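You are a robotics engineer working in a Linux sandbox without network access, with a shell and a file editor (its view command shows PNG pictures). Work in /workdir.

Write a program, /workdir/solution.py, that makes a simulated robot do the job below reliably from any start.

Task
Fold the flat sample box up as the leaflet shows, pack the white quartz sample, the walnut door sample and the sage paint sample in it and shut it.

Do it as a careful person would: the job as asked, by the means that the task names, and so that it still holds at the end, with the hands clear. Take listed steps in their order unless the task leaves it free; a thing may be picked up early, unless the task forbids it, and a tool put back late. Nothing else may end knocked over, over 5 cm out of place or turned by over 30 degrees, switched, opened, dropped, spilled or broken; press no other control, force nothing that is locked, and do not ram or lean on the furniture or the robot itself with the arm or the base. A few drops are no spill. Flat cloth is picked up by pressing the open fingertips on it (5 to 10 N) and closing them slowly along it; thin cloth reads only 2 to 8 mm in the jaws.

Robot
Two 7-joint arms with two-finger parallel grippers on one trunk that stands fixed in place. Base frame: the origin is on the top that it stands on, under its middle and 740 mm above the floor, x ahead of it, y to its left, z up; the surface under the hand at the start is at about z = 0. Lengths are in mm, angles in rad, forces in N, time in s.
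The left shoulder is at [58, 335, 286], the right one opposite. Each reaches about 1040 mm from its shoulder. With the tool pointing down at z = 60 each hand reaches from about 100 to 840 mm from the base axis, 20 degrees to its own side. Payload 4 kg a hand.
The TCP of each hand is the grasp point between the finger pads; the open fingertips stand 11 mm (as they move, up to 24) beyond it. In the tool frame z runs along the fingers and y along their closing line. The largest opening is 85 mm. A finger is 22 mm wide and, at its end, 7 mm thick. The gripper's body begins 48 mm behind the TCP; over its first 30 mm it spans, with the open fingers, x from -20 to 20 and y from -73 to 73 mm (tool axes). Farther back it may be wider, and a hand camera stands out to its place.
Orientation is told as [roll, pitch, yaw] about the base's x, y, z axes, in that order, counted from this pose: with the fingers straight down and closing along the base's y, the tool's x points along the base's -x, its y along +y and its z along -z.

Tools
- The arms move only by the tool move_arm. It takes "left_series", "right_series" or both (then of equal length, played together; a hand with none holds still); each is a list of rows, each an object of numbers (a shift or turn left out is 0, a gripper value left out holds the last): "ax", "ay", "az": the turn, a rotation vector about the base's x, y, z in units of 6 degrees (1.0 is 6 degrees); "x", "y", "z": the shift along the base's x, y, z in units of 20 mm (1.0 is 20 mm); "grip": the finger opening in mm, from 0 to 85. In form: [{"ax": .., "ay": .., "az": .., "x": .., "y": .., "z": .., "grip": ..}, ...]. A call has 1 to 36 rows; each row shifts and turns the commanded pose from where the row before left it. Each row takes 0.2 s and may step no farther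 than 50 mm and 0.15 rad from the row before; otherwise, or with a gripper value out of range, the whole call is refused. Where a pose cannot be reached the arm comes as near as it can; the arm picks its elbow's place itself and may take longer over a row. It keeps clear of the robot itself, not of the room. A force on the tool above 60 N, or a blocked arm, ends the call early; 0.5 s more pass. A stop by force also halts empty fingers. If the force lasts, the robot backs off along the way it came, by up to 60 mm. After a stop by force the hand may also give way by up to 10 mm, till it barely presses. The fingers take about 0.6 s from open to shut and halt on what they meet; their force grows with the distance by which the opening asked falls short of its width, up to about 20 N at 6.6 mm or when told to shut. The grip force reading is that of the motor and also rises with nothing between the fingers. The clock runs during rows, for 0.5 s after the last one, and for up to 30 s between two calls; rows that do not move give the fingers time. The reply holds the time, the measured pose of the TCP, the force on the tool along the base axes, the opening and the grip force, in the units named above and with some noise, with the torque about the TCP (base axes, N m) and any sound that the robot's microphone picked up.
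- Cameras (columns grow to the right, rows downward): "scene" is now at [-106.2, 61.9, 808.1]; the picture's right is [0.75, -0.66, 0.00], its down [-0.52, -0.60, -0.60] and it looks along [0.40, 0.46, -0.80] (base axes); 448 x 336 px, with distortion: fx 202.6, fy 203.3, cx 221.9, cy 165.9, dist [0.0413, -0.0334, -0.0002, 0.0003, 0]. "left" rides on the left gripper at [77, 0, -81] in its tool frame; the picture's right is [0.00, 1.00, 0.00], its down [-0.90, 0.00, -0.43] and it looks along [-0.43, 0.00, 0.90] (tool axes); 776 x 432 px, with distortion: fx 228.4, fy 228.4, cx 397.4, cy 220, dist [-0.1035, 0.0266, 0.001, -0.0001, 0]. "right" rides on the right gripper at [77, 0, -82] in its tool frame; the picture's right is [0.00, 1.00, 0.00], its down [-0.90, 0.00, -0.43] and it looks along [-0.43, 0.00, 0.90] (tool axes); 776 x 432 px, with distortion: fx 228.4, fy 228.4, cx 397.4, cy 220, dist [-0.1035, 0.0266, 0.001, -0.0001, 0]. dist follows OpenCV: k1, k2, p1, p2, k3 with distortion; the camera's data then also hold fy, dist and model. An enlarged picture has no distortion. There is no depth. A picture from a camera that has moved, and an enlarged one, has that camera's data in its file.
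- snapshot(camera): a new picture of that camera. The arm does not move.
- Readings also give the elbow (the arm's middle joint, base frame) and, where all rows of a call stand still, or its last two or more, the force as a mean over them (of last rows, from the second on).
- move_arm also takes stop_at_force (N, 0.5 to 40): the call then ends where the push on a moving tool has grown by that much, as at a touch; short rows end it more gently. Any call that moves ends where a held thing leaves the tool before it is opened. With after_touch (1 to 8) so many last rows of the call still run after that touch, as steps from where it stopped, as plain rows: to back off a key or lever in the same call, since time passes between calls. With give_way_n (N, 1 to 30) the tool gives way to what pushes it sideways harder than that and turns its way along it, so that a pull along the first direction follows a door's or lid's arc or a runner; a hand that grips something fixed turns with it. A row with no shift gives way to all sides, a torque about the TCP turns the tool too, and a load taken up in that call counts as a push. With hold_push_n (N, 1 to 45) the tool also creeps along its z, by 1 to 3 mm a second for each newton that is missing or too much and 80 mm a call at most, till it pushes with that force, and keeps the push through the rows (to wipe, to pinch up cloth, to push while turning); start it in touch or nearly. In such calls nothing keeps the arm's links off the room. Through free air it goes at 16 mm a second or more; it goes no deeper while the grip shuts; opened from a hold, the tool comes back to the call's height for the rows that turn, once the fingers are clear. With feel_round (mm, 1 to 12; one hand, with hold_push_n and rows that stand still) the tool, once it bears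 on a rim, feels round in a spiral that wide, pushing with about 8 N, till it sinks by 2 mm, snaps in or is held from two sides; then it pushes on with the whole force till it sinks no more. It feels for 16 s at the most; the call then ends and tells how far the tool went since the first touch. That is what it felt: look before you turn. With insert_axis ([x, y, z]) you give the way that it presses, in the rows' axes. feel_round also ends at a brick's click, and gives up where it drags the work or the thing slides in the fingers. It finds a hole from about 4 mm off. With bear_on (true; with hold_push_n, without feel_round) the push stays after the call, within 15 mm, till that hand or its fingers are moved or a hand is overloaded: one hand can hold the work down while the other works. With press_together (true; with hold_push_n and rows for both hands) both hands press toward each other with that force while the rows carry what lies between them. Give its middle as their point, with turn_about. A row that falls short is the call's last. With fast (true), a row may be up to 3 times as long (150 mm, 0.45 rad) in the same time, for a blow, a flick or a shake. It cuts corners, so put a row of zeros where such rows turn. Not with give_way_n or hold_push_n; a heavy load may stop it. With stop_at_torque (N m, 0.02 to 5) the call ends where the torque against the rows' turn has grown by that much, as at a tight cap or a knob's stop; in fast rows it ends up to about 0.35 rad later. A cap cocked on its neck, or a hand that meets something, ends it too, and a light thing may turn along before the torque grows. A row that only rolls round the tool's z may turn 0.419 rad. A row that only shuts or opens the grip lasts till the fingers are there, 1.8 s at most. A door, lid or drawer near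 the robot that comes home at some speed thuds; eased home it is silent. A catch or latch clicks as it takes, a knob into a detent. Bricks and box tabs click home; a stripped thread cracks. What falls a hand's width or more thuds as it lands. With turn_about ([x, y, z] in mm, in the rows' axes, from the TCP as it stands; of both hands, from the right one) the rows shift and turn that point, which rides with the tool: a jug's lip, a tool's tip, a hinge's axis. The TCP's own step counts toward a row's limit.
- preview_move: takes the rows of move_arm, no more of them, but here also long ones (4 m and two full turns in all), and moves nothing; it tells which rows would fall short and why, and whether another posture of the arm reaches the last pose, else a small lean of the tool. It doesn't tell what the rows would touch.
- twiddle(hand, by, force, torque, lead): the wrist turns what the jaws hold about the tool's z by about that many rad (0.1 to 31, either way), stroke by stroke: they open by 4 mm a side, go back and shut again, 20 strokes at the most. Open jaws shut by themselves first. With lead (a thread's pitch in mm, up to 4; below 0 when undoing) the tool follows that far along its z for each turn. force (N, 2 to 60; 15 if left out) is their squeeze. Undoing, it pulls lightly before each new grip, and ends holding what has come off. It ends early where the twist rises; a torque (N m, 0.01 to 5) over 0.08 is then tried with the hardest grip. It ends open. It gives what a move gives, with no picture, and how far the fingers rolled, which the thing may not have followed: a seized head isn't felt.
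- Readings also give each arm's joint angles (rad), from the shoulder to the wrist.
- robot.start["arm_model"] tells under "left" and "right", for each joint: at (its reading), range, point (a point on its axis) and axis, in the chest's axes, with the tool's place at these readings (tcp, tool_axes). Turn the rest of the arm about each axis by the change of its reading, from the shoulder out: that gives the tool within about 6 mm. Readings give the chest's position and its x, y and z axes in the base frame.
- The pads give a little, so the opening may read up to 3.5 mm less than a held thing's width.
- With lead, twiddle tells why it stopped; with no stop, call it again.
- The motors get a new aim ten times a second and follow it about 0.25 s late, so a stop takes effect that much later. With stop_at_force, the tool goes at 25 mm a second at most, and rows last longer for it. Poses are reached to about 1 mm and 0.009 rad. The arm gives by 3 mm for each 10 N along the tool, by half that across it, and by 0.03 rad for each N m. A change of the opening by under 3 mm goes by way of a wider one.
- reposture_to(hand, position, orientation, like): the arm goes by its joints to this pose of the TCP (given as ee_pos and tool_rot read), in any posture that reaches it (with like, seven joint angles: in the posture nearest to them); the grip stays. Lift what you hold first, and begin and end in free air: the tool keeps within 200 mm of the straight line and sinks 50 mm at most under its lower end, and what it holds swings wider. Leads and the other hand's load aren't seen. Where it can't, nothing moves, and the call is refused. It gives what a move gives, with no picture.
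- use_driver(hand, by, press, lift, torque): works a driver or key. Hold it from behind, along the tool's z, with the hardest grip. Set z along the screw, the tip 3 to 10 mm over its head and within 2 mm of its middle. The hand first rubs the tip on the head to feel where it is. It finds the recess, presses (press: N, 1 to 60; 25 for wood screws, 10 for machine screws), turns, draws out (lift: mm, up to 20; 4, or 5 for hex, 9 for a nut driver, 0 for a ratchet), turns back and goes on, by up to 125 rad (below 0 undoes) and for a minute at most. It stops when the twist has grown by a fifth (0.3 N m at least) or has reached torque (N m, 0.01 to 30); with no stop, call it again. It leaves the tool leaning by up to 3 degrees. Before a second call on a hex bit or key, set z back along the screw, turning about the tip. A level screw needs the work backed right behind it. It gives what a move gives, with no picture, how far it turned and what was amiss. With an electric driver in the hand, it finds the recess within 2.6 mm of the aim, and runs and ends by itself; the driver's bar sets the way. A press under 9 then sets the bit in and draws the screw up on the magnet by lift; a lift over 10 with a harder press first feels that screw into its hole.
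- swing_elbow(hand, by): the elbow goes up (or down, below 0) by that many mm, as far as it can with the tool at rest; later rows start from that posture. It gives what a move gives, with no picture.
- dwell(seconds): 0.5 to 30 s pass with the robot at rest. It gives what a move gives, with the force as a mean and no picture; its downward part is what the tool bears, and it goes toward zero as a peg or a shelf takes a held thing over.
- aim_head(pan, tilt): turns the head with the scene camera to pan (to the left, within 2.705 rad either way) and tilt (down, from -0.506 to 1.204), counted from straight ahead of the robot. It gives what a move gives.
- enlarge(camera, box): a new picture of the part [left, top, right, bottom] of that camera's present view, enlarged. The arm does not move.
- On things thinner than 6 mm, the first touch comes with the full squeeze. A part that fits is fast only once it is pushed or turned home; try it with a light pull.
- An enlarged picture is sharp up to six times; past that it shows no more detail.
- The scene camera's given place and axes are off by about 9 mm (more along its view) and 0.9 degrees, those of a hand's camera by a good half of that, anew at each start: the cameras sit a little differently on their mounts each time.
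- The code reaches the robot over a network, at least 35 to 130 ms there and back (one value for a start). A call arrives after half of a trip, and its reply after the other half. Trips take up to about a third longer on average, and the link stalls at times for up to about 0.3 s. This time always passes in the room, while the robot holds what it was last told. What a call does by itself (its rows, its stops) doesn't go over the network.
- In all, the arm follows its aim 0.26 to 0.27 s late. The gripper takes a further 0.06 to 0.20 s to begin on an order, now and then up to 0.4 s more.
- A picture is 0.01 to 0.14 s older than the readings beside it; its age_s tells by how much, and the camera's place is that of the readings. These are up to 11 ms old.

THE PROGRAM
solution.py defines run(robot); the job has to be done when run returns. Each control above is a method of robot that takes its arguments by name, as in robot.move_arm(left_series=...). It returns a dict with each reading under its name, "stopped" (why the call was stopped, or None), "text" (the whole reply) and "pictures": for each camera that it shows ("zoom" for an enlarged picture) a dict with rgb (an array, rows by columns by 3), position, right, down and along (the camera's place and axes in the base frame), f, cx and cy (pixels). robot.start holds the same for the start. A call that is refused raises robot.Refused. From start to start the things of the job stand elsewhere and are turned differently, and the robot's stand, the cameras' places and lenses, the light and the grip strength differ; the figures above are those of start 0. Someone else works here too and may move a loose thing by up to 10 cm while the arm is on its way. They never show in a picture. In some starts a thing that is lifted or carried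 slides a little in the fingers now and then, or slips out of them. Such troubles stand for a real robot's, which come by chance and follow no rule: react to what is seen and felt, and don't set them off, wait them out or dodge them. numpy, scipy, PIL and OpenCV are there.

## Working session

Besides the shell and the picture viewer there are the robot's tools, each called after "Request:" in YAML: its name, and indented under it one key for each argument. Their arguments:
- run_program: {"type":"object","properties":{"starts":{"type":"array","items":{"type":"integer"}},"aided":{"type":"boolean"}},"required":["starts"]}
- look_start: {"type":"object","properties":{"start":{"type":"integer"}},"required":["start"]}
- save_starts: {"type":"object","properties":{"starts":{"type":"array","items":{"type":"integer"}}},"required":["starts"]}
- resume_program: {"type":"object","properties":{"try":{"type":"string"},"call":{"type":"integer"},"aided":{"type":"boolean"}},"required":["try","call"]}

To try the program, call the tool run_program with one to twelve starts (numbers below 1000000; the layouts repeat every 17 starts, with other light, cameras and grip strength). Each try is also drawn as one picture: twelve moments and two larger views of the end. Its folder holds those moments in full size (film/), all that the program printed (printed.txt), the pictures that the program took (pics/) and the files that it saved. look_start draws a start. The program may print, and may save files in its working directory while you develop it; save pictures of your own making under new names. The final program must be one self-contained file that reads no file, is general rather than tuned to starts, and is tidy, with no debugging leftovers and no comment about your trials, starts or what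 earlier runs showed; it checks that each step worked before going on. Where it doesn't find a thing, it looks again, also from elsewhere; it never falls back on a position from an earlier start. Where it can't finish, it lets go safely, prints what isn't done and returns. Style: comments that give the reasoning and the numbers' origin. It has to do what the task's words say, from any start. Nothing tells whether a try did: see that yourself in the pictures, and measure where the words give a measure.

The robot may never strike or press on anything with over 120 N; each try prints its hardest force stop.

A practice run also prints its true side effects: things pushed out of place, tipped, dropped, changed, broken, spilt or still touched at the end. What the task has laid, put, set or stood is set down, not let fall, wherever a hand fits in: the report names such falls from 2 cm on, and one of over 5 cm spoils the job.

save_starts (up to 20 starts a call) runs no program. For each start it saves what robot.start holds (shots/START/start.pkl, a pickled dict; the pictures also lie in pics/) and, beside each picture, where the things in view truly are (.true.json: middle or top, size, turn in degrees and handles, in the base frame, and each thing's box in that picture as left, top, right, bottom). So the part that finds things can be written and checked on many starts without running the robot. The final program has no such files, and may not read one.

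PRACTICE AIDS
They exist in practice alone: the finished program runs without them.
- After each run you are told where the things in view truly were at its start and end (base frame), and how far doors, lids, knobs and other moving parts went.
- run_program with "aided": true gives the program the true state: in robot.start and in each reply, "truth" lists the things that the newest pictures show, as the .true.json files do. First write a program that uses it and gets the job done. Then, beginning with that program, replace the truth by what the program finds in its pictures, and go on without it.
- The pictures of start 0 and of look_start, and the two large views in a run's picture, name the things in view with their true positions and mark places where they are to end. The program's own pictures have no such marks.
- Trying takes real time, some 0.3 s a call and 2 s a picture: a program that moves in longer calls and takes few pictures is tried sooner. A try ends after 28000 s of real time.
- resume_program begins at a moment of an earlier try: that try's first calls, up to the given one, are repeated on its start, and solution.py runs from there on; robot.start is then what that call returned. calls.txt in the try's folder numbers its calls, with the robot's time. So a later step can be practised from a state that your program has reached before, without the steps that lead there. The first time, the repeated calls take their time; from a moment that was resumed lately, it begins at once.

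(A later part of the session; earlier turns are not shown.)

```bash
cd /workdir; sed -n 305,500p dev/src/65_crew.py
```

```text
            way = self.join(step.work, step.rate_work(self.arms, hand, place, room, MARGIN), best - 14)
            if way is not None:
                self.look_at_box(hand)
                return hand, step.work.choices[way]
        self.let_go()
        postures = {}

        def posture(hand, ways, way, swivel):
            key = hand, id(ways), way, swivel
            if key not in postures and len(postures) < 40:
                postures[key] = self.posture_for(hand, ways.path(way, place), swivel, room)
            return postures.get(key)

        for _, hand, way, swivel, hold, hold_swivel in pairs:
            work = posture(hand, step.work, way, swivel)
            if not work:
                continue
            if hold is None:
                self.make_way(OTHER[hand], work[1])
                self.keep_off(OTHER[hand], on_places(step.points, place))
                break
            press = posture(OTHER[hand], step.hold, hold, hold_swivel)
            if press and gap_between(work[1], RADII, press[1], RADII).min() > ARM_GAP / 2:
                self.go_to(OTHER[hand], press[0], 0)
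                self.look_at_box(OTHER[hand])
                self.press(OTHER[hand], step.hold, hold)
                break
        else:
            raise OutOfReach("the arms cannot get at it")
        self.go_to(hand, work[0], step.work.opening[way, 0])
        self.look_at_box(hand)
        return hand, step.work.choices[way]

    def come_down(self, hand, P, R=None):
        """Goes down to a pose, ready to stop at anything that has been put in the way."""
        why = self.hands.move(hand, P, R, step=5.0, stop_at_force=6.0)
        if why and self.hands.pose(hand)[0][2] > P[2] + 5:
            raise Moved(f"the {hand} hand was stopped on its way down: {why}")

    def press(self, hand, ways, way):
        P, R, _ = ways.path(way, self.seen.place)
        self.hands.must_move(hand, P[0], R[0], step=30.0)
        self.come_down(hand, P[1] + UP)
        self.holder = hand
        self.hold_down()

    def hold_down(self, sideways=np.zeros(3)):
        force = self.hands.bear_down(self.holder, HOLD_FORCE, 8, sideways, bear_on=True)
        self.note("bear", self.holder)
        if force < 14:
            raise Trouble("the holding hand does not bear on the box")

    # ---- sliding the box

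    def ease(self, step, place=None, margin=MARGIN):
        place = self.seen.place if place is None else place
        score = step.score(self.arms, place, self.seen.room, margin)
        return -np.inf if score is None else score

    def drag_blank(self, steps, shunned):
        """Draws the blank, which has no wall yet to hold it by, to a near place where one of these
        steps can be done with ease; tells which. Failing that, it tells the easiest."""
        seen = self.seen
        points = box_points(seen.angles, 36.0)

        def scores(place, margin):
            if any(misplacement(place, other) < 25 for other in shunned):
                return [-np.inf] * len(steps)
            return [self.ease(step, place, margin) for step in steps]

        def open_way(line):
            gaps = np.minimum(seen.room.box_gap(points, line),
                              seen.room.on_table(on_places(Slides.FLOOR, line)).min(-1))
            return gaps.min() > min(gaps[0] - 1.5, 4)

        for _ in range(8):
            here = scores(seen.place, MARGIN)
            if max(here) > FAIR_SCORE:
                break
            places = lattice(seen.place, (200, 200, 0), (20, 20, 1))
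            lines = [np.linspace(seen.place, place, 15) for place in places
                     if max(scores(place, 2 * MARGIN)) > FAIR_SCORE + 5]
            lines = [line for line in lines if open_way(line)]
            if not lines:
                break
            line = min(lines, key=lambda line: misplacement(line[0], line[-1]))
            self.trace("drag", line[0], line[-1])
            self.clear(on_places(points, line), line[-1])
            self.drag(line[-1] - line[0])
        return int(np.argmax(here))

    def drag(self, by):
        """One stroke of a fingertip on the flat floor, which shifts the blank by 50 mm at the most.
        As it grips the card no better than the table does, the blank follows it by about half."""
        hands, seen = self.hands, self.seen
        by = by * min(1, 50 / np.linalg.norm(by))
        ways = hold_ways([(-0.6 * by @ placed(seen.place)[0])[:2]], raised_solids(seen.angles))
        self.let_go()
        rated = [(score, hand, way, swivel) for hand in HANDS for way, swivel, score in zip(
            *ways.rate(self.arms[hand], seen.place, self.obstacles(), self.box_solids(), MARGIN)[:3])]
        for _, hand, way, swivel in sorted(rated, reverse=True)[:40]:
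            P, R, _ = ways.path(way, seen.place)
            found = self.posture_for(hand, (np.vstack([P, P[::-1] + 2.2 * by]), R[[0] * 4], 0), swivel,
                                     self.obstacles())
            if found:
                break
        else:
            raise Trouble("no hand can draw the flat box to a better place")
        self.make_way(OTHER[hand], found[1])
        self.go_to(hand, found[0], 0)
        self.look_at_box(hand)
        P, R, _ = ways.path(way, seen.place)
        hands.must_move(hand, P[0], R[0], step=30.0)
        self.come_down(hand, P[1] + UP)
        hands.wait(hand, 6, hold_push_n=10.0)
        self.note("on card", hand)
        hands.shift(hand, 2.2 * by, step=5.0, hold_push_n=10.0)
        self.note("dragged", hand)
        hands.must_move(hand, hands.aim[hand][0] + HOVER * UP, step=25.0)
        seen.box.place = seen.place + by
        self.find_box()

    def shift_box(self, steps, shunned):
        """Slides the box to where the first of these steps, and more if possible, can be done."""
        self.let_go()
        seen = self.seen
        slides = Slides(seen.room, self.arms, seen.angles, seen.place, Solids(map(sample_solid, seen.loose.values())))
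        for index in itertools.islice(slides.best_for(steps, shunned, self.rng), 12):
            path = rest = slides.path(index)
            for _ in range(4):
                grip = len(rest) > 1 and self.plan_grip(rest)
                rest = rest[len(grip[-1]) - 4:] if grip else rest
            self.trace("slide", path[0], path[-1], len(path), len(rest))
            if len(rest) == 1:
                break
        else:
            raise Trouble("there is no place on the table where the arms can get at it")
        self.clear(on_places(slides.points, path), path[-1])
        while len(path) > 1:
            path = path[self.slide(path, slides.points):]

    def plan_grip(self, path):
        """The grip on a standing wall that takes the box farthest along the path, or None."""
        angles, room = self.seen.angles, self.seen.room.solids
        turned, shift = placed(path)
        raised = raised_solids(angles).moved(turned[0], shift[0])
        found = []
        for wall, hand in itertools.product(standing_walls(angles), HANDS):
            ways = jaw_ways(wall, grip_lines(wall, angles), (0, -45, 45),
                            raised_solids(angles, without=ROLL if wall in ROLL else [wall]))
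            arm = self.arms[hand]
            rated = ways.rate(arm, path[0], room, raised, MARGIN)
            numbers, swivels, scores, _ = (a[spread(len(a), 24)] for a in rated)
            if not len(numbers):
                continue
            starts = np.vstack([arm.postures(*(a[0] for a in ways.path(n, path[0])[:2]), swivel)
                                for n, swivel in zip(numbers, swivels)])
            numbers, scores = np.repeat(numbers, 2), np.repeat(scores, 2)
            P = np.einsum("kij,nj->nki", turned, ways.P[numbers, -1]) + shift
            R = turned @ ways.R[numbers, -1][:, None]
            down = P[:, :1] + np.array([54.0, 36.0, 18.0])[:, None] * UP
            q, kept = arm.follow(starts, np.concatenate([down, P], 1),
                                 np.concatenate([R[:, :1]] * 3 + [R], 1))
            free = (posture_room(arm, q, 48.0, room, working=True) > MARGIN) & kept
            passed = np.cumprod(free & (arm.joint_room(q) > JOINT_MARGIN), 1).sum(1) - 4
            for i in np.flatnonzero((passed > 0) & (arm.joint_room(starts) > JOINT_MARGIN)):
                worth = (6 * passed[i] + 40 * (passed[i] == len(path) - 1) + scores[i] / 2
                         - 4 * np.abs(starts[i] - self.hands.joints(hand)).max())
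                found.append((worth, hand, ways, numbers[i], starts[i], q[i, :passed[i] + 4]))
        return max(found, key=lambda grip: grip[0])[1:] if found else None

    def grip_wall(self, hand, poses):
        P, R, opening = poses
        self.hands.must_move(hand, P[0], R[0], opening[0], step=20.0)
        self.come_down(hand, P[1])
        self.hands.must_move(hand, P[2], R[2], 0)
        self.hands.wait(hand, 3)
        self.note("gripped", hand)
        if self.hands.width(hand) < 0.8:
            raise Trouble("the jaws missed the wall")

    def leave_wall(self, hand):
        self.hands.set_grip(hand, 40)
        self.hands.must_move(hand, self.hands.aim[hand][0] + (HOVER - 20) * UP, step=25.0)

    def slide(self, path, points):
        """Takes the box along as much of the path as one grip allows; tells how many places."""
        grip = self.plan_grip(path)
        if not grip:
            raise Trouble("no hand can take the box by a wall")
        hand, ways, way, posture, q = grip
        path = path[:len(q) - 3]
        self.make_way(OTHER[hand], self.arms[hand].spheres(q[::2], 48.0))
        self.keep_off(OTHER[hand], on_places(points, path[::3]))
        self.go_to(hand, posture, ways.opening[way, 0])
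        self.look_at_box(hand)
```

```bash
cd /workdir; cat dev/src/40_plan.py
```

```text
# --------------------------------------------------------------------------- planning

SWIVELS = (0.0, -0.45, 0.45)  # elbow places that are tried, in rad from its highest
MARGIN = 8.0  # least room (mm) between the spheres and the furniture
JOINT_MARGIN = 13.0  # least room to a joint's limit along a stroke, as mm at 150 mm from the joint
ARM_GAP = 14.0  # least room between the two arms
HOLD_FORCE = 40.0  # N with which one hand holds the box down, if its arm can bear that
FAIR_SCORE = 30.0  # below this score of a step, the hands lean far or have little room

# The robot's own fixed parts: the arms' columns, the head's foot, its bracket, pole and head.
ROBOT_BODY = Solids([
    solid((60, 330, 145), (0, 0, 145), rounding=52),
    solid((60, -330, 145), (0, 0, 145), rounding=52),
    solid((0, 0, 30), (0, 0, 30), rounding=50),
    solid((-9, 0, 105), (76, 20, 15), rounding=10),
    solid((-79, 0, 452), (0, 0, 357), turn(EY, -13.1), 34),
    solid((-150, 0, 790), (0, 0, 0), rounding=150)])


def on_places(points, places):
    """Points of the box's frame in the room, for any batch of places."""
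    R, t = placed(places)
    return points @ np.swapaxes(R, -1, -2) + t[..., None, :]


class Room:
    """What stands still: the furniture, the robot's body, and the table's free edges."""

    def __init__(self, furniture, edges):
        self.furniture, self.solids = furniture, furniture + ROBOT_BODY
        self.edges = np.array(edges, float)  # each: outward normal (x, y), distance from the origin

    def on_table(self, points):
        return (self.edges[:, 2] - points[..., :2] @ self.edges[:, :2].T).min(-1)

    def cut_off(self, spot, inner):
        """Takes the table to end well short of this spot, as seen from a place on it."""
        edge = self.edges[np.argmax(self.edges[:, :2] @ (spot - inner)[:2])]
        edge[2] = min(edge[2], edge[:2] @ spot[:2] - 80)

    def box_gap(self, points, places):
        """Room between the box and all this. Flat card passes under the robot's feet."""
        high = points[points[:, 2] > 6]
        gap = self.furniture.distance(on_places(points, places)).min(-1)
        return np.minimum(gap, ROBOT_BODY.distance(on_places(high, places)).min(-1, initial=1e3))


def densify(P, R, opening, step, angle=0.13):
    """Cuts a path of poses into steps of at most `step` mm and `angle` rad, without the first."""
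    opening = np.broadcast_to(np.asarray(opening, float), len(P))
    parts = [[], [], []]
    for k in range(1, len(P)):
        swing = rotvec(R[k] @ R[k - 1].T)
        count = int(np.ceil(max(np.linalg.norm(P[k] - P[k - 1]) / step,
                                np.linalg.norm(swing) / angle, 1)))
        t = np.arange(1, count + 1) / count
        parts[0].append(P[k - 1] + t[:, None] * (P[k] - P[k - 1]))
        parts[1].append(Rotation.from_rotvec(t[:, None] * swing).as_matrix() @ R[k - 1])
        parts[2].append(opening[k - 1] + t * (opening[k] - opening[k - 1]))
    return [np.concatenate(part) for part in parts]


class Ways:
    """The ways in which a hand could make one stroke: its key poses, in the frame of the work.

    `make(*choice)` gives the poses and openings for each of `choices`, (cost, choice) pairs.
    Ways in which the hand would meet the table or `beside` are left out at once.
    """

    def __init__(self, make, choices, beside=Solids(), room=3.0):
        choices, self.beside = list(choices), beside
        P, R, opening = (np.array(a, float) for a in zip(*(make(*c) for _, c in choices)))
        balls = hand_spheres(P, R, opening)
        free = np.minimum(beside.distance(balls), balls[..., 2]) - HAND_RADII
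        keep = np.flatnonzero(free[..., FINGER_SPHERES:].min((1, 2)) > room)
        self.P, self.R, self.opening, self.balls = P[keep], R[keep], opening[keep], balls[keep]
        self.tips = self.P + TIP * self.R[..., 2]
        self.cost = np.array([choices[i][0] for i in keep], float)
        self.choices = [choices[i][1] for i in keep]

    def rate(self, arm, place, room, raised, margin):
        """The ways open to an arm, best first: their numbers, swivels, scores and spheres."""
        R, t = placed(place)
        P, rot = self.P @ R.T + t, R @ self.R
        span = np.linalg.norm(P - arm.hand * rot[..., 2] - arm.shoulder, axis=-1)
        index = np.flatnonzero(((span > 243 + margin) & (span < 722 - margin)).all(1))
        balls = self.balls[index] @ R.T + t
        free = (room.distance(balls) - HAND_RADII).min((1, 2), initial=1e3)
        index, balls, free = (a[free > margin] for a in (index, balls, free))
        found = []
        for swivel in SWIVELS:
            wrist, elbow, spare = arm.elbow(P[index], rot[index], swivel)
            links = arm.link_spheres(wrist, elbow)
            clear = np.minimum((room + raised).distance(links), links[..., 2]) - LINK_RADII
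            least = np.minimum(free, np.minimum(clear.min(2), spare).min(1, initial=1e3))
            score = np.minimum(least, 30) - self.cost[index] - 8 * abs(swivel)
            found.append([a[least > margin] for a in (
                index, np.full(len(index), swivel), score, np.concatenate([balls, links], -2))])
        found = [np.concatenate(a) for a in zip(*found)]
        order = np.argsort(-found[2], kind="stable")
        return [a[order] for a in found]

    def path(self, index, place):
        R, t = placed(place)
        return self.P[index] @ R.T + t, R @ self.R[index], self.opening[index]


class Step:
    """One piece of work: what the working hand does, and where the other may hold the box down."""

    def __init__(self, work, hold, stages, footing, shove=None, workers=HANDS):
        self.work, self.hold, self.workers = work, hold, workers
        self.raised = raised_solids(stages[0])  # standing panels, which the arms have to pass
        self.points = np.vstack([box_points(angles, 40.0) for angles in stages])
        self.footing = footing  # points that have to be over the table
        self.shove = shove  # the force (box's frame) that the work puts on the box, if it matters

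    def rate_work(self, arms, worker, place, room, margin):
        return self.work.rate(arms[worker], place, room, self.raised.moved(*placed(place)), margin)

    def spare_hold(self, arm, place, ways, holds):
        """By how much (N) friction outdoes the shove, for these ways and holds.

        The table and the holding fingers each hold 0.4 of the push; less off the shove's line,
        since the box then turns.
        """
        size = np.linalg.norm(self.shove)
        across = np.cross(UP, self.shove / size)
        offset = np.abs(self.work.tips[ways, 1, None] - self.hold.tips[holds, -1]) @ np.abs(across)
        push = np.minimum(arm.bearable(on_places(self.hold.P[holds, -1], place)), HOLD_FORCE)
        return 0.8 * push / (1 + offset / 110) - size

    def pairs(self, arms, place, room, margin=MARGIN, most=10):
        """Who does what and how, best first: (score, worker, way, swivel, hold, swivel)."""
        raised = self.raised.moved(*placed(place))
        found = []
        for worker in self.workers:
            ways, swivels, scores, balls = self.rate_work(arms, worker, place, room, margin)
            if not len(ways):
                continue
            if self.hold is None:
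                found += [(s + 55, worker, w, v, None, None)
                          for w, v, s in zip(ways, swivels, scores)]
                continue
            holds = self.hold.rate(arms[OTHER[worker]], place, room, raised, margin)
            if not len(holds[0]):
                continue
            # A spread of each hand's ways is compared, to keep the table of gaps small.
            mine, theirs = spread(len(ways), most), spread(len(holds[0]), 6 * most)
            swept = balls[mine].reshape(len(mine), -1, 3)
            gaps = gap_between(swept, np.tile(RADII, balls.shape[1]), holds[3][theirs, -1], RADII)
            total = scores[mine, None] + holds[2][theirs] + 0.5 * np.minimum(gaps, 50)
            fits = gaps > ARM_GAP + margin - MARGIN
            if self.shove is not None:
                spare = self.spare_hold(arms[OTHER[worker]], place, ways[mine], holds[0][theirs])
                total, fits = total - 2 * np.clip(10 - spare, 0, None), fits & (spare > 1)
            for i, j in zip(*np.nonzero(fits)):
                found.append((total[i, j], worker, ways[mine[i]], swivels[mine[i]],
                              holds[0][theirs[j]], holds[1][theirs[j]]))
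        return sorted(found, key=lambda pair: -pair[0])

    def score(self, arms, place, room, margin=MARGIN, most=10):
        """How well the step can be done with the box in this place; None if not at all."""
        if (room.box_gap(self.points, place) < margin - 4
                or room.on_table(on_places(self.footing, place)).min() < margin):
            return None
        pairs = self.pairs(arms, place, room.solids, margin, most)
        return pairs[0][0] if pairs else None


def spread(count, most):
    """At most `most` indices below `count`, thickest near the start."""
    if count <= most:
        return np.arange(count)
    t = np.arange(most)
    return t + ((count - most) * (t / (most - 1)) ** 2).astype(int)


def posture_room(arm, q, opening, around, working=False):
    """Least room (mm) of postures to the table, `around`, the joints' ends and the arm itself."""
    balls = arm.spheres(q, opening)
    height = balls[..., 2].copy()
    if working:
        height[..., :len(HAND_RADII)] = 1e3  # the hand's own height is part of the stroke
    free = np.minimum(around.distance(balls), height) - RADII
    hand, upper = balls[..., :len(HAND_RADII) - 2, None, :], balls[..., None, -len(UPPER_ARM):, :]
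    own = np.linalg.norm(hand - upper, axis=-1) - HAND_RADII[:-2, None] - RADII[-len(UPPER_ARM):]
    return np.minimum(np.minimum(free.min(-1), own.min((-1, -2))), arm.joint_room(q))


def arm_solids(arm, q, opening):
    """An arm at rest as an obstacle to the other one."""
    return Solids(solid(c, (0, 0, 0), rounding=r + ARM_GAP - MARGIN)
                  for c, r in zip(arm.spheres(q, opening), RADII))


def joint_line(a, b, step=0.05):
    return np.linspace(a, b, int(np.abs(b - a).max() / step) + 2)


def find_route(arm, start, goal, room_of, rng):
    """Joint waypoints round everything that room_of sees, or None: two trees grown to meet."""
    ends = room_of(np.array([start, goal])) - 1.5

    def free(a, b):
        # Away from its ends a route keeps twice the usual room, since it is driven fast.
        line = joint_line(a, b)
        gone = np.stack([np.abs(line - q).max(1) for q in (start, goal)], 1)
        return (room_of(line) > np.minimum(ends + 40 * gone, 2 * MARGIN).min(1)).all()

    def raised(q, by):
        _, _, P, R = arm.forward(q)
        P = P + np.linspace(0, by, 8)[:, None] * UP
        return arm.follow(q, P, np.broadcast_to(R, (8, 3, 3)))[0][-1]

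    if free(start, goal):
        return [start, goal]
    trees = [[(start, None)], [(goal, None)]]
    for tree in trees:  # straight up is nearly always the way out
        for by in (70, 70, 80, 80):
            higher = raised(tree[-1][0], by)
            if free(tree[-1][0], higher):
                tree.append((higher, len(tree) - 1))

    def branch(tree, i):
        return [] if i is None else branch(tree, tree[i][1]) + [tree[i][0]]

    def meeting():
        for i, j in sorted(itertools.product(*(range(len(t)) for t in trees)), key=sum):
            yield i, j
        for n in range(900):
            side = n % 2
            aim = start + rng.random() * (goal - start) + rng.normal(0, 0.3 + n / 600, 7)
            near = int(np.argmin([np.abs(q - aim).max() for q, _ in trees[side]]))
            base = trees[side][near][0]
            new = base + (aim - base) * min(1, 0.5 / np.abs(aim - base).max())
            if free(base, new):
                trees[side].append((new, near))
                other = int(np.argmin([np.abs(q - new).max() for q, _ in trees[1 - side]]))
                yield (other, len(trees[1]) - 1) if side else (len(trees[0]) - 1, other)

    for i, j in meeting():
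        if free(trees[0][i][0], trees[1][j][0]):
            route = branch(trees[0], i) + branch(trees[1], j)[::-1]
            short = [0]
            while short[-1] < len(route) - 1:
                short.append(next(k for k in range(len(route) - 1, short[-1], -1)
                                  if k == short[-1] + 1 or free(route[short[-1]], route[k])))
            return [route[k] for k in short]
    return None


def cheapest_ways(tolls, cell, starts):
    """Costs of the ways from some cells of a grid to all, and each cell's forerunner on them.

    A mm of way costs the toll of its cell, whose sizes are `cell`. A third axis goes round.
    """
    number, ends, costs = np.arange(tolls.size).reshape(tolls.shape), [], []
    for move in itertools.product((-1, 0, 1), repeat=tolls.ndim):
        if move > (0,) * tolls.ndim:
            pairs = np.array([n[1:-1, 1:-1].ravel() for n in (number, np.roll(number, move, range(tolls.ndim)))])
            cost = np.linalg.norm(np.multiply(move, cell)) * tolls.ravel()[pairs].mean(0)
            ends.append(pairs[:, np.isfinite(cost)])
            costs.append(cost[np.isfinite(cost)])
    graph = sparse.csr_matrix((np.concatenate(costs), np.hstack(ends)), shape=(tolls.size,) * 2)
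    return csgraph.dijkstra(graph, False, starts, True)


def way_to(cell, before):
    cells = [cell]
    while before[cells[0]] >= 0:
        cells.insert(0, before[cells[0]])
    return cells


class Lanes:
    """The ways on which a hanging hand can take a sample low over the table, round what is tall."""

    CELL = 25.0
    SPOTS = np.stack([*np.mgrid[-40:41, -40:41] * CELL, np.zeros((81, 81))], -1).reshape(-1, 3)

    def __init__(self, room, box, arm, start):
        # About the radii of the sample, the gripper and the wrist, at their heights.
        spare = [room.solids.distance(self.SPOTS + z * UP) - radius
                 for z, radius in ((40, 50), (130, 70), (300, 55))]
        span = np.linalg.norm((self.SPOTS - arm.shoulder)[:, :2], axis=1)
        spare = np.min([*spare, room.on_table(self.SPOTS) - 10, span - 240, 740 - span], 0)
        climb = np.max([z * (box.distance(self.SPOTS + z * UP) < 65) for z in range(60, 260, 20)], 0)
        self.tolls = (1 + np.clip(3 - spare / 20, 0, None) ** 3 + (climb / 80) ** 3).reshape(81, 81)
        self.start = start[:2]
        self.costs, self.before = self.ways_from(start)

    def ways_from(self, spot):
        nearest = np.linalg.norm(self.SPOTS[:, :2] - spot[:2], axis=1).argmin()
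        return cheapest_ways(self.tolls, [self.CELL] * 2, nearest)

    def lines_to(self, goal):
        """Smooth lines to a spot: the cheapest, and then two that keep away from the earlier ones."""
        costs, before = self.ways_from(goal)
        costs = costs + self.costs
        for _ in range(3):
            via = costs.argmin()
            line = self.SPOTS[way_to(via, self.before) + way_to(via, before)[-2::-1], :2]
            costs[spatial.cKDTree(line).query(self.SPOTS[:, :2])[0] < 70] = np.inf
            yield np.vstack([self.start, ndimage.gaussian_filter1d(line, 1.5, 0, mode="nearest")[1:-1], goal[:2]])


class Slides:
    """All the places to which the box can be slid from where it lies, and the easiest ways."""

    CELL, TURN = 20.0, 7.5
    ARM = 3.5  # mm of travel that count as much as a degree of turn
    FLOOR = np.array([(x, y, 0) for x in (-60, 60) for y in (-60, 60)], float)

    def __init__(self, room, arms, angles, place, samples):
        self.room, self.arms, self.samples = room, arms, samples
        self.points = box_points(angles, 36.0)
        self.grips = np.array([crease(wall)[0] for wall in standing_walls(angles)]).reshape(-1, 3)
        count = self.count = np.array([61, 61, round(360 / self.TURN)])
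        origin = (30, 30, 0)
        cells = np.stack(np.indices(count), -1) - origin
        self.places = (place + cells * [self.CELL, self.CELL, self.TURN]).reshape(-1, 3)
        self.start = np.ravel_multi_index(origin, count)
        middles = self.places * [1, 1, 0]
        maybe = np.flatnonzero((room.on_table(middles) > 60)
                               & (room.furniture.distance(middles) > FLOOR_Y))
        self.gaps, self.tolls = np.full(len(self.places), -99.0), np.ones(len(self.places))
        for part in np.array_split(maybe, len(maybe) // 4000 + 1):
            self.gaps[part] = self.gap(self.places[part])
            self.tolls[part] = self.toll(self.places[part], self.gaps[part])
        least = min(4.0, self.gaps[self.start] - 1.5)  # it may begin nearly touching something
        self.costs, self.before = cheapest_ways(np.where(self.gaps > least, self.tolls, np.inf).reshape(count),
                                                [self.CELL, self.CELL, self.TURN * self.ARM], self.start)

    def toll(self, places, gaps):
        """The cost of a mm of way: more where room is scarce, where a sample lies, and where no
        hand could stand upright over a wall to hold it."""
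        grips = on_places(self.grips, places)
        clear = np.min([self.room.solids.distance(grips + z * UP) - 55 for z in (130, 300)], 0)
        spans = np.array([np.linalg.norm((grips - arm.shoulder)[..., :2], axis=-1)
                          for arm in self.arms.values()])
        ease = np.minimum(np.minimum(spans - 260, 690 - spans).max(0), clear).max(-1, initial=-200)
        met = self.samples.distance(on_places(self.points * [1, 1, 0], places)).min(-1) < 22
        return (1 + np.clip(30 - gaps, 0, None) ** 2 / 60 + 40 * (gaps < 4) + 1.5 * met
                + np.clip(-ease / 15, 0, None) ** 2)

    def gap(self, places):
        footing = self.room.on_table(on_places(self.FLOOR, places)).min(-1)
        return np.minimum(self.room.box_gap(self.points, places), footing)

    def line(self, a, b):
        size = np.linalg.norm((b - a) * [1, 1, self.ARM])
        return np.linspace(a, b, int(size / 15) + 2)

    def path(self, index):
        """The way to a place, straightened where that costs no more, and finely cut."""
        def no_worse(i, j):
            line = self.line(places[i], places[j])
            gaps = self.gap(line)
            return (gaps.min() > min(self.gaps[cells[i:j + 1]].min() - 2, 22)
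                    and self.toll(line, gaps).mean() < self.tolls[cells[i:j + 1]].mean() * 1.2 + 0.5)

        cells = way_to(index, self.before)
        places = self.places[cells]
        places[:, 2] = np.degrees(np.unwrap(np.radians(places[:, 2])))
        path, i = [places[:1]], 0
        while i < len(cells) - 1:
            j = next(j for j in range(len(cells) - 1, i, -1) if j == i + 1 or no_worse(i, j))
            path.append(self.line(places[i], places[j])[1:])
            i = j
        return np.vstack(path)

    def best_for(self, steps, shunned, rng):
        """Places that suit the first step and as many after it as can be, the best ones first.

        Places are drawn by lot until some dozens suit; from the best of these it climbs on.
        """
        worth = {}

        def rate(index):
            if index not in worth:
                place, scores = self.places[index], []
                for step in steps if allowed[index] else ():
                    score = step.score(self.arms, place, self.room, 2 * MARGIN, 6)
                    if score is None or scores and score < FAIR_SCORE:
                        break
                    scores.append(score)
                worth[index] = (7 * len(scores) + min(scores) + np.mean(scores) / 2
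                                - self.costs[index] / 60 if scores else -np.inf)
            return worth[index]

        def near(place):
            apart = np.abs(self.places - place)
            return (apart[:, :2].max(1) < 50) & (np.abs(wrap(apart[:, 2])) < 20)

        allowed = np.isfinite(self.costs) & (self.gaps > 14)
        for place in shunned:
            allowed &= ~near(place)
        lots = np.flatnonzero(allowed)
        lots = lots[np.argsort(rng.random(len(lots)) * (self.costs[lots] + 600))]
        suited = list(itertools.islice((i for i in lots[:3000] if rate(i) > -np.inf), 70))
        steps_round = np.vstack([np.eye(3, dtype=int), -np.eye(3, dtype=int)])
        for best in sorted(suited, key=rate)[-3:]:
            for stride in (2, 2, 2, 1, 1):
                cells = np.unravel_index(best, self.count) + stride * steps_round
                best = max([best, *np.ravel_multi_index(cells.T, self.count, ("clip", "clip", "wrap"))],
                           key=rate)
        for index in sorted(worth, key=rate, reverse=True):
            if allowed[index] and rate(index) > -np.inf:
                allowed &= ~near(self.places[index])
                yield index
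```

```bash
cd /workdir; cat dev/src/45_strokes.py
```

```text
# --------------------------------------------------------------------------- the strokes

HOVER = 78.0  # fingertip height that clears the standing walls
LEANS = (0, -12, 12, -24, 24, -34, 34)


def hold_ways(spots, beside):
    """Shut fingertips press the card on the table; they lean only the way that they are stiff."""
    def make(spot, heading, lean, roll):
        R = turn(UP, heading) @ turn(EY, lean) @ turn(UP, roll) @ TOOL_DOWN
        low = np.abs(R[2, :2]) @ TIP_HALF
        tip = np.array([(*spot, HOVER), (*spot, CARD)]) + low * UP
        return tip - TIP * R[:, 2], [R, R], [0, 0]

    choices = [(lean * 0.25 + lean ** 2 / 200 + 2 * (roll > 0), (spot, heading, lean, roll))
               for spot in spots for heading in range(0, 360, 30) for lean in (0, 14, 27, 38)
               for roll in (0, 180) if lean or not roll]
    return Ways(make, choices, beside, room=8.0)


class EdgeStroke:
    """Fingertips that work on a panel from beyond its free edge, narrow side first.

    Points are (way out from the crease, height) of the fingertips' foremost and lowest part.
    """

    def __init__(self, name, along, lean, flip, opening=0.0, yaw=0.0):
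        point, self.out, self.axis = crease(name)
        self.origin, self.opening = point * [1, 1, 0] + along * self.axis, opening
        slant = turn(UP, yaw) @ turn(self.out, lean)
        self.R = slant @ tool_axes(-UP, flip * self.axis)
        tips = tip_reach(opening) * self.R[:, 2]
        self.corners = tips + (np.outer([-1, 1], (opening / 2 + TIP_HALF[1]) * self.axis)
                               - TIP_HALF[0] * self.out) @ slant.T
        self.edge = ((tips @ self.axis) * self.axis + (self.corners @ self.out).min() * self.out
                     + self.corners[:, 2].min() * UP)

    def poses(self, points):
        points = np.array(points, float)
        P = self.origin + points[:, :1] * self.out + points[:, 1:] * UP - self.edge
        return P, np.repeat(self.R[None], len(P), 0), np.full(len(P), self.opening)


STRIDE_YAW = 6.0


def lifting_stroke(name, along, lean, flip):
    """How the fingertips begin to lift a flat panel. For the long front flap they stand apart, on
    either side of the gap between its tabs, and the one that the lean will raise is in front."""
    if name in ROLL:
        return EdgeStroke(name, along, -lean / 8, flip, 36.0, STRIDE_YAW * np.sign(lean))
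    return EdgeStroke(name, along, lean, flip)


def push_points(length, deepest, under=14.0):
    """Where the fingertips go to push a slightly raised panel over to `deepest` degrees.

    Up to the upright their side bears on the panel's edge, then their end on its back.
    """
    points = [(length + 14, 2.0), (length - 4, 2.0)]
    for a in np.radians(np.linspace(36, deepest, int((deepest - 36) / 9) + 2)):
        radius = length - under * np.clip((np.degrees(a) - 70) / 25, 0, 1)
        drop = under * np.clip((95 - np.degrees(a)) / 25, 0, 1)
        points.append((radius * np.cos(a) + CARD / 2 * np.sin(a),
                       CARD / 2 * (1 - np.cos(a)) + radius * np.sin(a) - drop))
    return points


def edge_ways(name, points, alongs, beside):
    """Ways to lift a flat panel and push it through `points`, from and to above the walls."""
    points = np.array(points, float)
    keys = points[np.linspace(0, len(points) - 1, 4).astype(int)]
    landing = [(keys[0, 0] + 8, HOVER), (keys[0, 0] + 8, 0)]
    keys = np.vstack([keys[1:], (keys[-1, 0], HOVER + 10)])

    def make(*choice):
        return map(np.concatenate, zip(lifting_stroke(name, *choice).poses(landing),
                                       EdgeStroke(name, *choice).poses(keys)))

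    # Leaning far, the hand comes down on the floor before a side is folded deep enough.
    leans = (-12, 12) if name in ROLL else LEANS[:5] if name.endswith("side") else LEANS
    return finger_ways(make, alongs, beside, leans)


def ear_path(name, angles, sweep, heading, lean, roll):
    """The side of the shut fingers takes an ear round its upright crease, through `sweep`.

    The push also tips the side wall inward, and the ear's end then drags on the card under it.
    So the fingertips begin low and far out, and rise only once the ear is well on its way.
    """
    R = turn(UP, heading) @ turn(EY, lean) @ turn(UP, roll) @ TOOL_DOWN
    side, shift = panel_frames(angles)[PANELS[name][0]]
    point, out, axis = crease(name)
    fingers = np.array(list(itertools.product((-11, 11), (-7, 7), (0, -24)))) @ R.T
    tips = []
    for angle in sweep:
        share = np.clip(angle / 70, 0, 1)
        height = 17 + 8 * share
        point[1] = np.sign(point[1]) * (FLOOR_Y + height)
        fold = side @ turn(axis, angle)
        back = -fold[:, 2]
        standoff = CARD / 2 - (fingers @ back).min()
        tip = side @ point + shift + (45 - 7 * share) * fold @ out + standoff * back
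        ends = fingers[::2]  # the corner that leads is at that height, and none is near the card
        tips.append([*tip[:2], max(height - ends[np.argmin(ends @ back), 2], 8 - ends[:, 2].min())])
    tips = np.array([[*tips[0][:2], HOVER], *tips, [*tips[-1][:2], HOVER]])
    return tips - TIP * R[:, 2], np.repeat(R[None], len(tips), 0), np.zeros(len(tips))


def ear_ways(name, angles, sweep, beside):
    """Early in the sweep the fingertips have to lead: the hand may not lean over the ear."""
    side = panel_frames(angles)[PANELS[name][0]][0]
    backs = -(side @ turn(crease(name)[2], np.array([0.0, 40.0])))[:, :, 2]
    choices = [(lean * 0.25 + lean ** 2 / 80, (heading, lean, roll))
               for heading in range(0, 360, 30) for lean in (0, 14, 26)
               for roll in (0, 90, 180, 270) if lean or not roll
               if (backs @ turn(UP, heading) @ EX).min() * lean > -0.5]
    return Ways(lambda *choice: ear_path(name, angles, sweep, *choice), choices, beside)


def finger_ways(make, alongs, beside, leans=LEANS):
    """Ways for a stroke that may be made anywhere along a crease, and leaning along it."""
    return Ways(make, [(abs(lean) * 0.2 + lean ** 2 / 150 + abs(along) * 0.04, (along, lean, flip))
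                       for along in alongs for lean in leans for flip in (-1, 1)], beside)


def jaw_poses(name, lines, along, lean, flip):
    """Poses of jaws that close across a panel's crease, leaning along it by `lean`.

    Each line: the outer fingertip's place (out from the crease, height), the tool's tilt outward
    and the opening.
    """
    point, out, axis = crease(name)
    P, R = [], []
    for x, z, tilt, opening in lines:
        upright = turn(axis, -tilt) @ tool_axes(-UP, flip * out)
        middle = (point * [1, 1, 0] + along * axis + x * out + z * UP
                  - opening / 2 * flip * upright[:, 1])
        leaning = upright @ turn(EY, lean * flip)
        P.append(middle - TIP_HALF[0] * abs(np.sin(np.radians(lean))) * upright[:, 2] / 2
                 - tip_reach(opening) * leaning[:, 2])
        R.append(leaning)
    return np.array(P), np.array(R), np.array(lines, float)[:, 3]


def jaw_ways(name, lines, alongs, beside, slants=tuple(itertools.product(LEANS, (-1, 1)))):
    choices = [(abs(lean) * 0.3 + lean ** 2 / 100 + abs(along) * 0.04, (along, lean, flip))
               for along in alongs for lean, flip in slants]
    return Ways(lambda *choice: jaw_poses(name, lines, *choice), choices, beside)


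def inner_wall_line(angles):
    """The inner wall's crease and its free edge, each as (out from the front crease, height)."""
    R, t = panel_frames(angles)["inner wall"]
    ends = np.array([(INNER_X, 0, CARD / 2), (INNER_END, 0, CARD / 2)]) @ R.T + t
    return ends[:, [0, 2]] - [FLOOR_X, 0]


def roll_lines(angles):
    """The tip of the inner finger pushes the front wall up and the inner wall over and down. The
    outer finger follows, and keeps the front wall up once the push begins to point outward."""
    def touch(wall, top, slope):
        root = inner_wall_line({"front wall": wall, "wall top": top})[0]
        sine, cosine = np.sin(np.radians(slope)), np.cos(np.radians(slope))
        return root + 32 * np.array([cosine, sine]) + CARD / 2 * np.array([sine, -cosine])

    start, top = angles.get("front wall", 0), angles.get("wall top", 0)
    bend = top + angles.get("inner wall", 0)
    across, along = np.array([0.866, -0.5]), np.array([0.5, 0.866])  # at a tilt of 30 degrees
    tips = [touch(wall, top, wall + bend) + 50 * across for wall in np.linspace(start, 90, 4)]
    tips += [touch(90, slope - 100, slope) + 48 * across for slope in (120, 143)]
    tips = [tips[0] + 22 * across + 50 * along, tips[0] + 22 * across] + tips
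    lines = [(*tip, 30, 43) for tip in tips]
    if bend > 55:  # it has been rolled before and has sprung back: the open jaws go round it
        lines = [(55, 100, 30, 85), (55, 34, 30, 85), (3, 36, 30, 85)]
    for slope in range(165, 226, 15):
        x, z = touch(90, min(slope - 100, 96), slope)
        tilt = np.interp(slope, [195, 255], [30, 0])
        outer = np.interp(slope, [165, 195], [6, CARD / 2])
        opening = (outer - x) / np.cos(np.radians(tilt))
        lines.append((outer, z - opening * np.sin(np.radians(tilt)), tilt, opening))
    # The tabs scrape over the floor before they reach their slots. The pads would hold the inner
    # wall down on it, so they shut on its very end.
    return lines + [(1.5, 15, 10, 30), (1.5, 6, 0, 30), (1.5, 6, 0, 10), (11.5, HOVER + 5, 0, 30)]


def seat_path(along, lean, flip):
    """The end of the shut fingers comes down across the wall top."""
    return EdgeStroke("front wall", along, lean, flip).poses([(-15.5, 88), (-15.5, 55)])


def grip_lines(name, angles):
    """Jaws come down over a standing wall and shut on it, half way up."""
    if name == "front wall":
        middle = 3.35 - CARD - 3.7  # the roll is 9.7 mm thick, inward of its crease
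    else:
        middle = 30 * np.cos(np.radians(angles[name]))
    return [(middle + 24, HOVER, 0, 48), (middle + 24, 25, 0, 48), (middle, 25, 0, 0)]


def lift_path(side, lean, flip):
    """The jaws take a standing wing and lift the lid by it, round the back wall's crease.

    They lean inward as the wing does: bent back to the upright, it would stay so.
    """
    point, _, axis = crease("back wall")
    _, out, wing_axis = crease(side + " lid wing")
    fold = turn(wing_axis, 103.0)
    grip = np.array([-238.0, SIDES[side] * LID_Y, CARD / 2]) + 14 * fold @ out
    P, R, opening = [], [], []
    for wall, above, width in ([(0, 64, 36), (0, 0, 36)] + [(a, 0, 0) for a in range(0, 51, 10)]
                               + [(50, 0, 36), (50, 45, 36)]):
        across = turn(axis, wall) @ fold[:, 2]
        down = turn(axis, lean + 0.4 * wall) @ -UP
        R.append(tool_axes(unit(down - (down @ across) * across), flip * across))
        tip = point + turn(axis, wall) @ (grip - point)
        P.append(tip - (tip_reach(width) + above) * R[-1][:, 2])
        opening.append(width)
    return np.array(P), np.array(R), np.array(opening, float)


def lift_ways(beside):
    choices = [(abs(lean + 10) * 0.25 + (lean + 10) ** 2 / 150, (side, lean, flip))
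               for side in SIDES for lean in (-20, -10, 0, 12) for flip in (-1, 1)]
    return Ways(lift_path, choices, beside)


def lid_slope(angles):
    """How steeply the lid's end stands over the back wall's crease."""
    directions = np.exp(1j * np.radians(np.cumsum([angles.get("back wall", 0), angles.get("lid", 0)])))
    return np.degrees(np.angle(directions @ [BACK, LID_LENGTH]))


def lid_point(slope):
    """Where a fingertip goes to push the lid from behind to this slope.

    It is (way out from the back wall's crease, height). Up to 90 degrees the back wall and the
    lid rise as one, with the finger's side at the lid's end. Then the wall stands against the
    ears and the lid goes on alone, with the finger's end on its back.
    """
    a, wall = np.radians([slope, min(slope, 90)])
    radius = np.interp(slope, [70, 95, 150], [LID_LENGTH, LID_LENGTH - 20, 124])
    drop = np.interp(slope, [70, 95], [17, 0])
    return np.array([BACK * np.cos(wall) + radius * np.cos(a) + CARD / 2 * np.sin(a), max(
        BACK * np.sin(wall) + radius * np.sin(a) + CARD / 2 * (1 - np.cos(a)) - drop, 4)])


def slopes(start, end):
    return np.linspace(start, end, int(abs(end - start) / 7) + 2)


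def upright_points(slope):
    """The shut fingers come down behind the lid's end, push it just past upright and go back."""
    rise = [lid_point(a) for a in slopes(slope - 4, 98)]
    back = [lid_point(a) for a in slopes(90, 40)]
    return np.array([rise[0] + (25, 90), rise[0] + (25, 0), *rise]), np.array(
        [*back, back[-1] + (30, 70)])


def shut_line(slope, opening=85.0):
    """The rear fingertip pushes the lid, whose end is between the open jaws. As the hand tilts
    forward, the front fingertip comes to stand before the flap, 10 mm above the flap's edge.
    Once the flap is in, the hand levels out, which keeps that fingertip above the wall top."""
    ahead = np.interp(slope, [TUCKED_SLOPE, SHUT_SLOPE], [0, 7])
    tilt = np.interp(slope, [110, 155, TUCKED_SLOPE, SHUT_SLOPE], [0, -18, -18, 6])
    return *(lid_point(slope) - (ahead, 0)), tilt, opening


def shut_lines(slope):
    x, z, *rest = shut_line(slope - 4)
    return [(x + 15, z + 70, *rest), (x + 15, z, *rest)] + [
        shut_line(a) for a in slopes(slope - 4, TUCK_SLOPE)]


def home_lines(opening):
    """The rear fingertip moves up to 17 mm from the lid's end, and presses that 3 mm below the rim."""
    x, z, tilt, _ = shut_line(SHUT_SLOPE)
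    return [(x, z + 18, tilt, opening), (17 - LID_LENGTH, z + 18, tilt, opening),
            (17 - LID_LENGTH, 51, tilt, opening)]


# The flap's edge comes down to the wall top at a slope of 166 degrees; at 170 it is well inside.
TUCK_SLOPE, TUCKED_SLOPE, SHUT_SLOPE = 160.0, 169.5, 181.0
# How deep each crease is folded. Held there for some seconds, card springs back to 0.6 of that.
# The sides yield only 162 degrees, as their ears then bear on the flat walls.
DEEPEST = {"side": 168.0, "ear": 156.0, "front wall": 84.0, "wing": 168.0, "flap": 140.0}
ALONGS = {"side": (0, -50, 50), "front wall": (0,), "wing": (0, -22, 22),
          "flap": (0, -35, 35)}
FLOOR_SPOTS = [(0, 0), (-50, -45), (-50, 45), (50, -45), (50, 45)]
LID_SPOTS = [(-240, 0), (-190, -40), (-190, 40), (-290, -40), (-290, 40), (-175, 0),
             (-250, -45), (-250, 45)]


def kind_of(name):
    return name if name in DEEPEST else name.split()[-1]


def edge_force(name):
    """The push (N) against a flat panel's edge whose friction then lifts it.

    A crease breaks at 0.22 N m, which takes 10 N on a short panel. The long front flap needs 3 N,
    and with more than 10 N it would buckle and break the wrong crease.
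    """
    return 7.0 if name in ROLL else 15.0


def panel_length(name):
    """From a crease to the panel's free edge."""
    point, out, _ = crease(name)
    return ((outline("inner wall" if name in ROLL else name) - point) @ out).max()


def make_step(kind, name, angles):
    """A step of this kind on the named panel, with the box standing as `angles` say."""
    if kind in ("lift", "upright", "shut"):
        moving = ["back wall", "lid"] + LID_FLAPS
    else:
        moving = ROLL if name in ROLL else [name] + [e for e in EARS if PANELS[e][0] == name]
    beside = raised_solids(angles, without=moving)
    stages, shove = [{name: 90}], None
    footing = outline("floor") * 0.8
    if kind in ("crease", "ear"):
        deepest = DEEPEST[kind_of(name)]
        stages = [{name: angle} for angle in (20, 40, 62, 90, deepest)]
    if kind == "crease":
        length, alongs = panel_length(name), ALONGS[kind_of(name)]
        work = edge_ways(name, push_points(length, deepest), alongs, beside)
        point, out, axis = crease(name)
        footing = np.vstack([footing] + [point + (length + 36) * out + a * axis for a in alongs])
        shove = -out * edge_force(name)
    elif kind == "ear":
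        work = ear_ways(name, angles, [angles.get(name, 0) - 22, 40, 100, deepest], beside)
    elif kind == "stand":
        work = jaw_ways(name, grip_lines(name, angles), (0, -45, 45), beside)
    elif kind == "roll":
        work = jaw_ways(name, roll_lines(angles), (0, -45, 45), beside)
        stages.append({name: 90, "wall top": 80})
    elif kind == "seat":
        work = finger_ways(seat_path, (0, -40, 40), beside)
    elif kind == "lift":
        work, stages = lift_ways(beside), [{name: 25}, {name: 50}]
    else:
        slope = lid_slope(angles)
        if kind == "upright":
            keys = np.vstack(upright_points(slope))
            keys = np.vstack([keys[0], keys[1::2]])
            work = finger_ways(lambda *choice: EdgeStroke(name, *choice).poses(keys), (0, -45, 45), beside)
        else:
            lines = shut_lines(slope)
            lines = lines[:2] + lines[2::3] + [shut_line(a, 65) for a in (TUCK_SLOPE, TUCKED_SLOPE, SHUT_SLOPE)]
            # The hand may only lean so that its camera rises; else that would unfold the flap.
            work = jaw_ways("back wall", lines + home_lines(65)[-1:], (0, -35, 35), beside,
                            [(0, -1), (0, 1), (-12, -1), (12, 1)])
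        stages = [{"back wall": 62}, {"back wall": 92, "lid": 12}]
    if name in LID_FLAPS:
        footing = np.vstack([footing, outline("lid")])
    stages = [angles] + [{**angles, **stage} for stage in stages]
    swept = sum((raised_solids(stage, set(PANELS) - set(moving)) for stage in stages[1:]),
                raised_solids(angles))
    hold = None if kind in ("stand", "seat", "shut") else hold_ways(
        LID_SPOTS if name in LID_FLAPS else FLOOR_SPOTS, swept)
    return Step(work, hold, stages, footing, shove)


# The samples, measured in pictures; and their places in the box (x, y, turn). The first lies
# across at the back, where the gap between the ears leaves room for a finger. That keeps all
# three 10 mm from where the lid's flap and wings come down, with a finger's room between them.
SAMPLE_HALF = np.array([50.0, 24.0, 10.0])
BERTHS = {"white quartz sample": np.array([-56.0, 0.0, 90.0]),
          "walnut door sample": np.array([25.0, -32.0, 0.0]),
          "sage paint sample": np.array([25.0, 32.0, 0.0])}
OVER_WALLS = 67.0
HIGH = 120.0  # a sample is lifted this far if there is no low way for it


def sample_solid(spot):
    return solid((*spot[:2], SAMPLE_HALF[2]), SAMPLE_HALF, turn(UP, spot[2]))


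def grasp_poses(spots, heights, lean, flip):
    """The TCP's poses for a sample held at these spots and heights: the jaws across it, the
    fingertips 5 mm above its underside."""
    R = turn(UP, 90 - 90 * flip) @ turn(EY, lean) @ TOOL_DOWN
    P = (5 + abs(R[2, 0]) * TIP_HALF[0]) * UP - tip_reach(48) * R[:, 2]
    turned, shift = placed(spots)
    return turned @ P + shift + np.outer(heights, UP), turned @ R


def grasp_ways(spot, floor, opening, beside):
    """Ways to take a sample up from a spot, or to put it down there.

    In the box the hand leans little, and the spheres round its knuckles, which stand out beyond
    them, may graze a wall.
    """
    leans, room = ((0, -14, 14), -4.0) if floor else ((0, -14, 14, -28, 28), 0.0)
    return Ways(lambda *grasp: (*grasp_poses([spot] * 2, [floor + HOVER, floor], *grasp), [opening] * 2),
                [(abs(lean) * 0.5, (lean, flip)) for lean in leans for flip in (1, -1)], beside, room)


def sight_ways(lens, target, distances):
    """Poses in which a hand's camera has the target in the part of its view above the fingers."""
    def make(heading, lean, distance):
        R = turn(UP, heading) @ turn(EY, lean) @ TOOL_DOWN
        P = target - R @ (lens + distance * turn(EY, -15) @ UP)
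        return [P, P], [R, R], [85, 85]

    return Ways(make, [((distance - distances[0]) / 12 + (15 - lean) * 0.3, (heading, lean, distance))
                       for distance in distances for heading in range(0, 360, 30)
                       for lean in (15, -3, -20, -35)])


def pack_step(name, angles, workers=HANDS):
    work = grasp_ways(BERTHS[name], CARD, 56.0, raised_solids(angles))
    return Step(work, None, [angles], outline("floor"), workers=workers)


def after(kind, name, angles):
    """The angles that a step is expected to leave."""
    rest = {"side": 90, "ear": 90, "front wall": 42, "wing": 98, "flap": 80}
    if kind == "crease":
        ears = {ear: -41 for ear in EARS if PANELS[ear][0] == name}
        return {**angles, name: rest[kind_of(name)], **ears}
    if kind == "ear":
        return {**angles, name: rest["ear"], PANELS[name][0]: 81}
    return {**angles, **{
        "stand": {name: 90},
        "roll": dict.fromkeys(ROLL + EARS[::2], 90), "lift": {name: 13}, "upright": {name: 36},
        "seat": {}, "pack": {}, "shut": {"back wall": 90, "lid": 90}}[kind]}


def outcomes(kind, name, angles):
    """For the hinges that a step turns, rows of the settings that it may leave, well done or not.

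    From one setting to the next, the panel's edge moves by 3 to 4 mm.
    """
    def row(hinge, low, high, step=4.0):
        return [{hinge: angle} for angle in np.arange(low, high, step)]

    if kind in ("roll", "seat"):
        rolled = {"front wall": 90, "wall top": 84, "inner wall": 95}
        return [[{hinge: share * angle for hinge, angle in rolled.items()} for share in np.linspace(0.2, 1, 50)]]
    if kind in ("lift", "upright"):
        return [row(name, 0, 70, 1.0)]
    if kind == "shut":
        # Unless its flap is in, the lid springs back, and so does the back wall.
        slopes_ = np.arange(26, 184, 1.3)
        walls = np.interp(slopes_, [26, 52, 102, 140], [26, 52, 52, 90])
        return [[{"back wall": wall, "lid": slope - wall} for wall, slope in zip(walls, slopes_)]]
    if kind == "ear":
        return [row(PANELS[name][0], 66, 102), row(name, -60, 120)]
    if kind == "pack":
        return []
    if name in ROLL:
        return [row(name, 0, 70, 2.0), row("wall top", 0, 44)]
    return [row(name, 0, 165 if name.endswith("side") else 125)] + [row(ear, -60, 10) for ear in EARS if PANELS[ear][0] == name and kind == "crease"]


def shortfall(kind, name, angles):
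    """By how many degrees a step's fold is less than the steps after it need."""
    if kind == "shut":
        return 175 - angles["back wall"] - angles.get("lid", 0)
    least = {"side": 75, "front wall": 24, "flap": 68, "wing": 86,
             "ear": 82, "stand": 86, "roll": 80, "seat": 0, "lift": 8, "upright": 26}
    return least[kind_of(name) if kind == "crease" else kind] - angles.get(name, 0)


def all_outcomes(angles, but):
    """Rows of settings for the hinges that have been folded, each round its last known one."""
    return [[{name: angles[name] + by} for by in np.arange(-40, 41, 4.0)]
            for name in PANELS if abs(angles.get(name, 0)) > 8 and name not in but]


TRAY_STEPS = [("crease", "right side"), ("crease", "left side"), ("ear", "right back ear"),
              ("ear", "right front ear"), ("stand", "right side"), ("ear", "left front ear"),
              ("ear", "left back ear"), ("stand", "left side"), ("crease", "front wall"),
              ("roll", "front wall"), ("seat", "front wall")]
LID_STEPS = [("crease", name) for name in LID_FLAPS] + [("lift", "back wall"),
                                                         ("upright", "back wall")]
STEPS = TRAY_STEPS + LID_STEPS + [("pack", name) for name in BERTHS] + [("shut", "lid")]
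```

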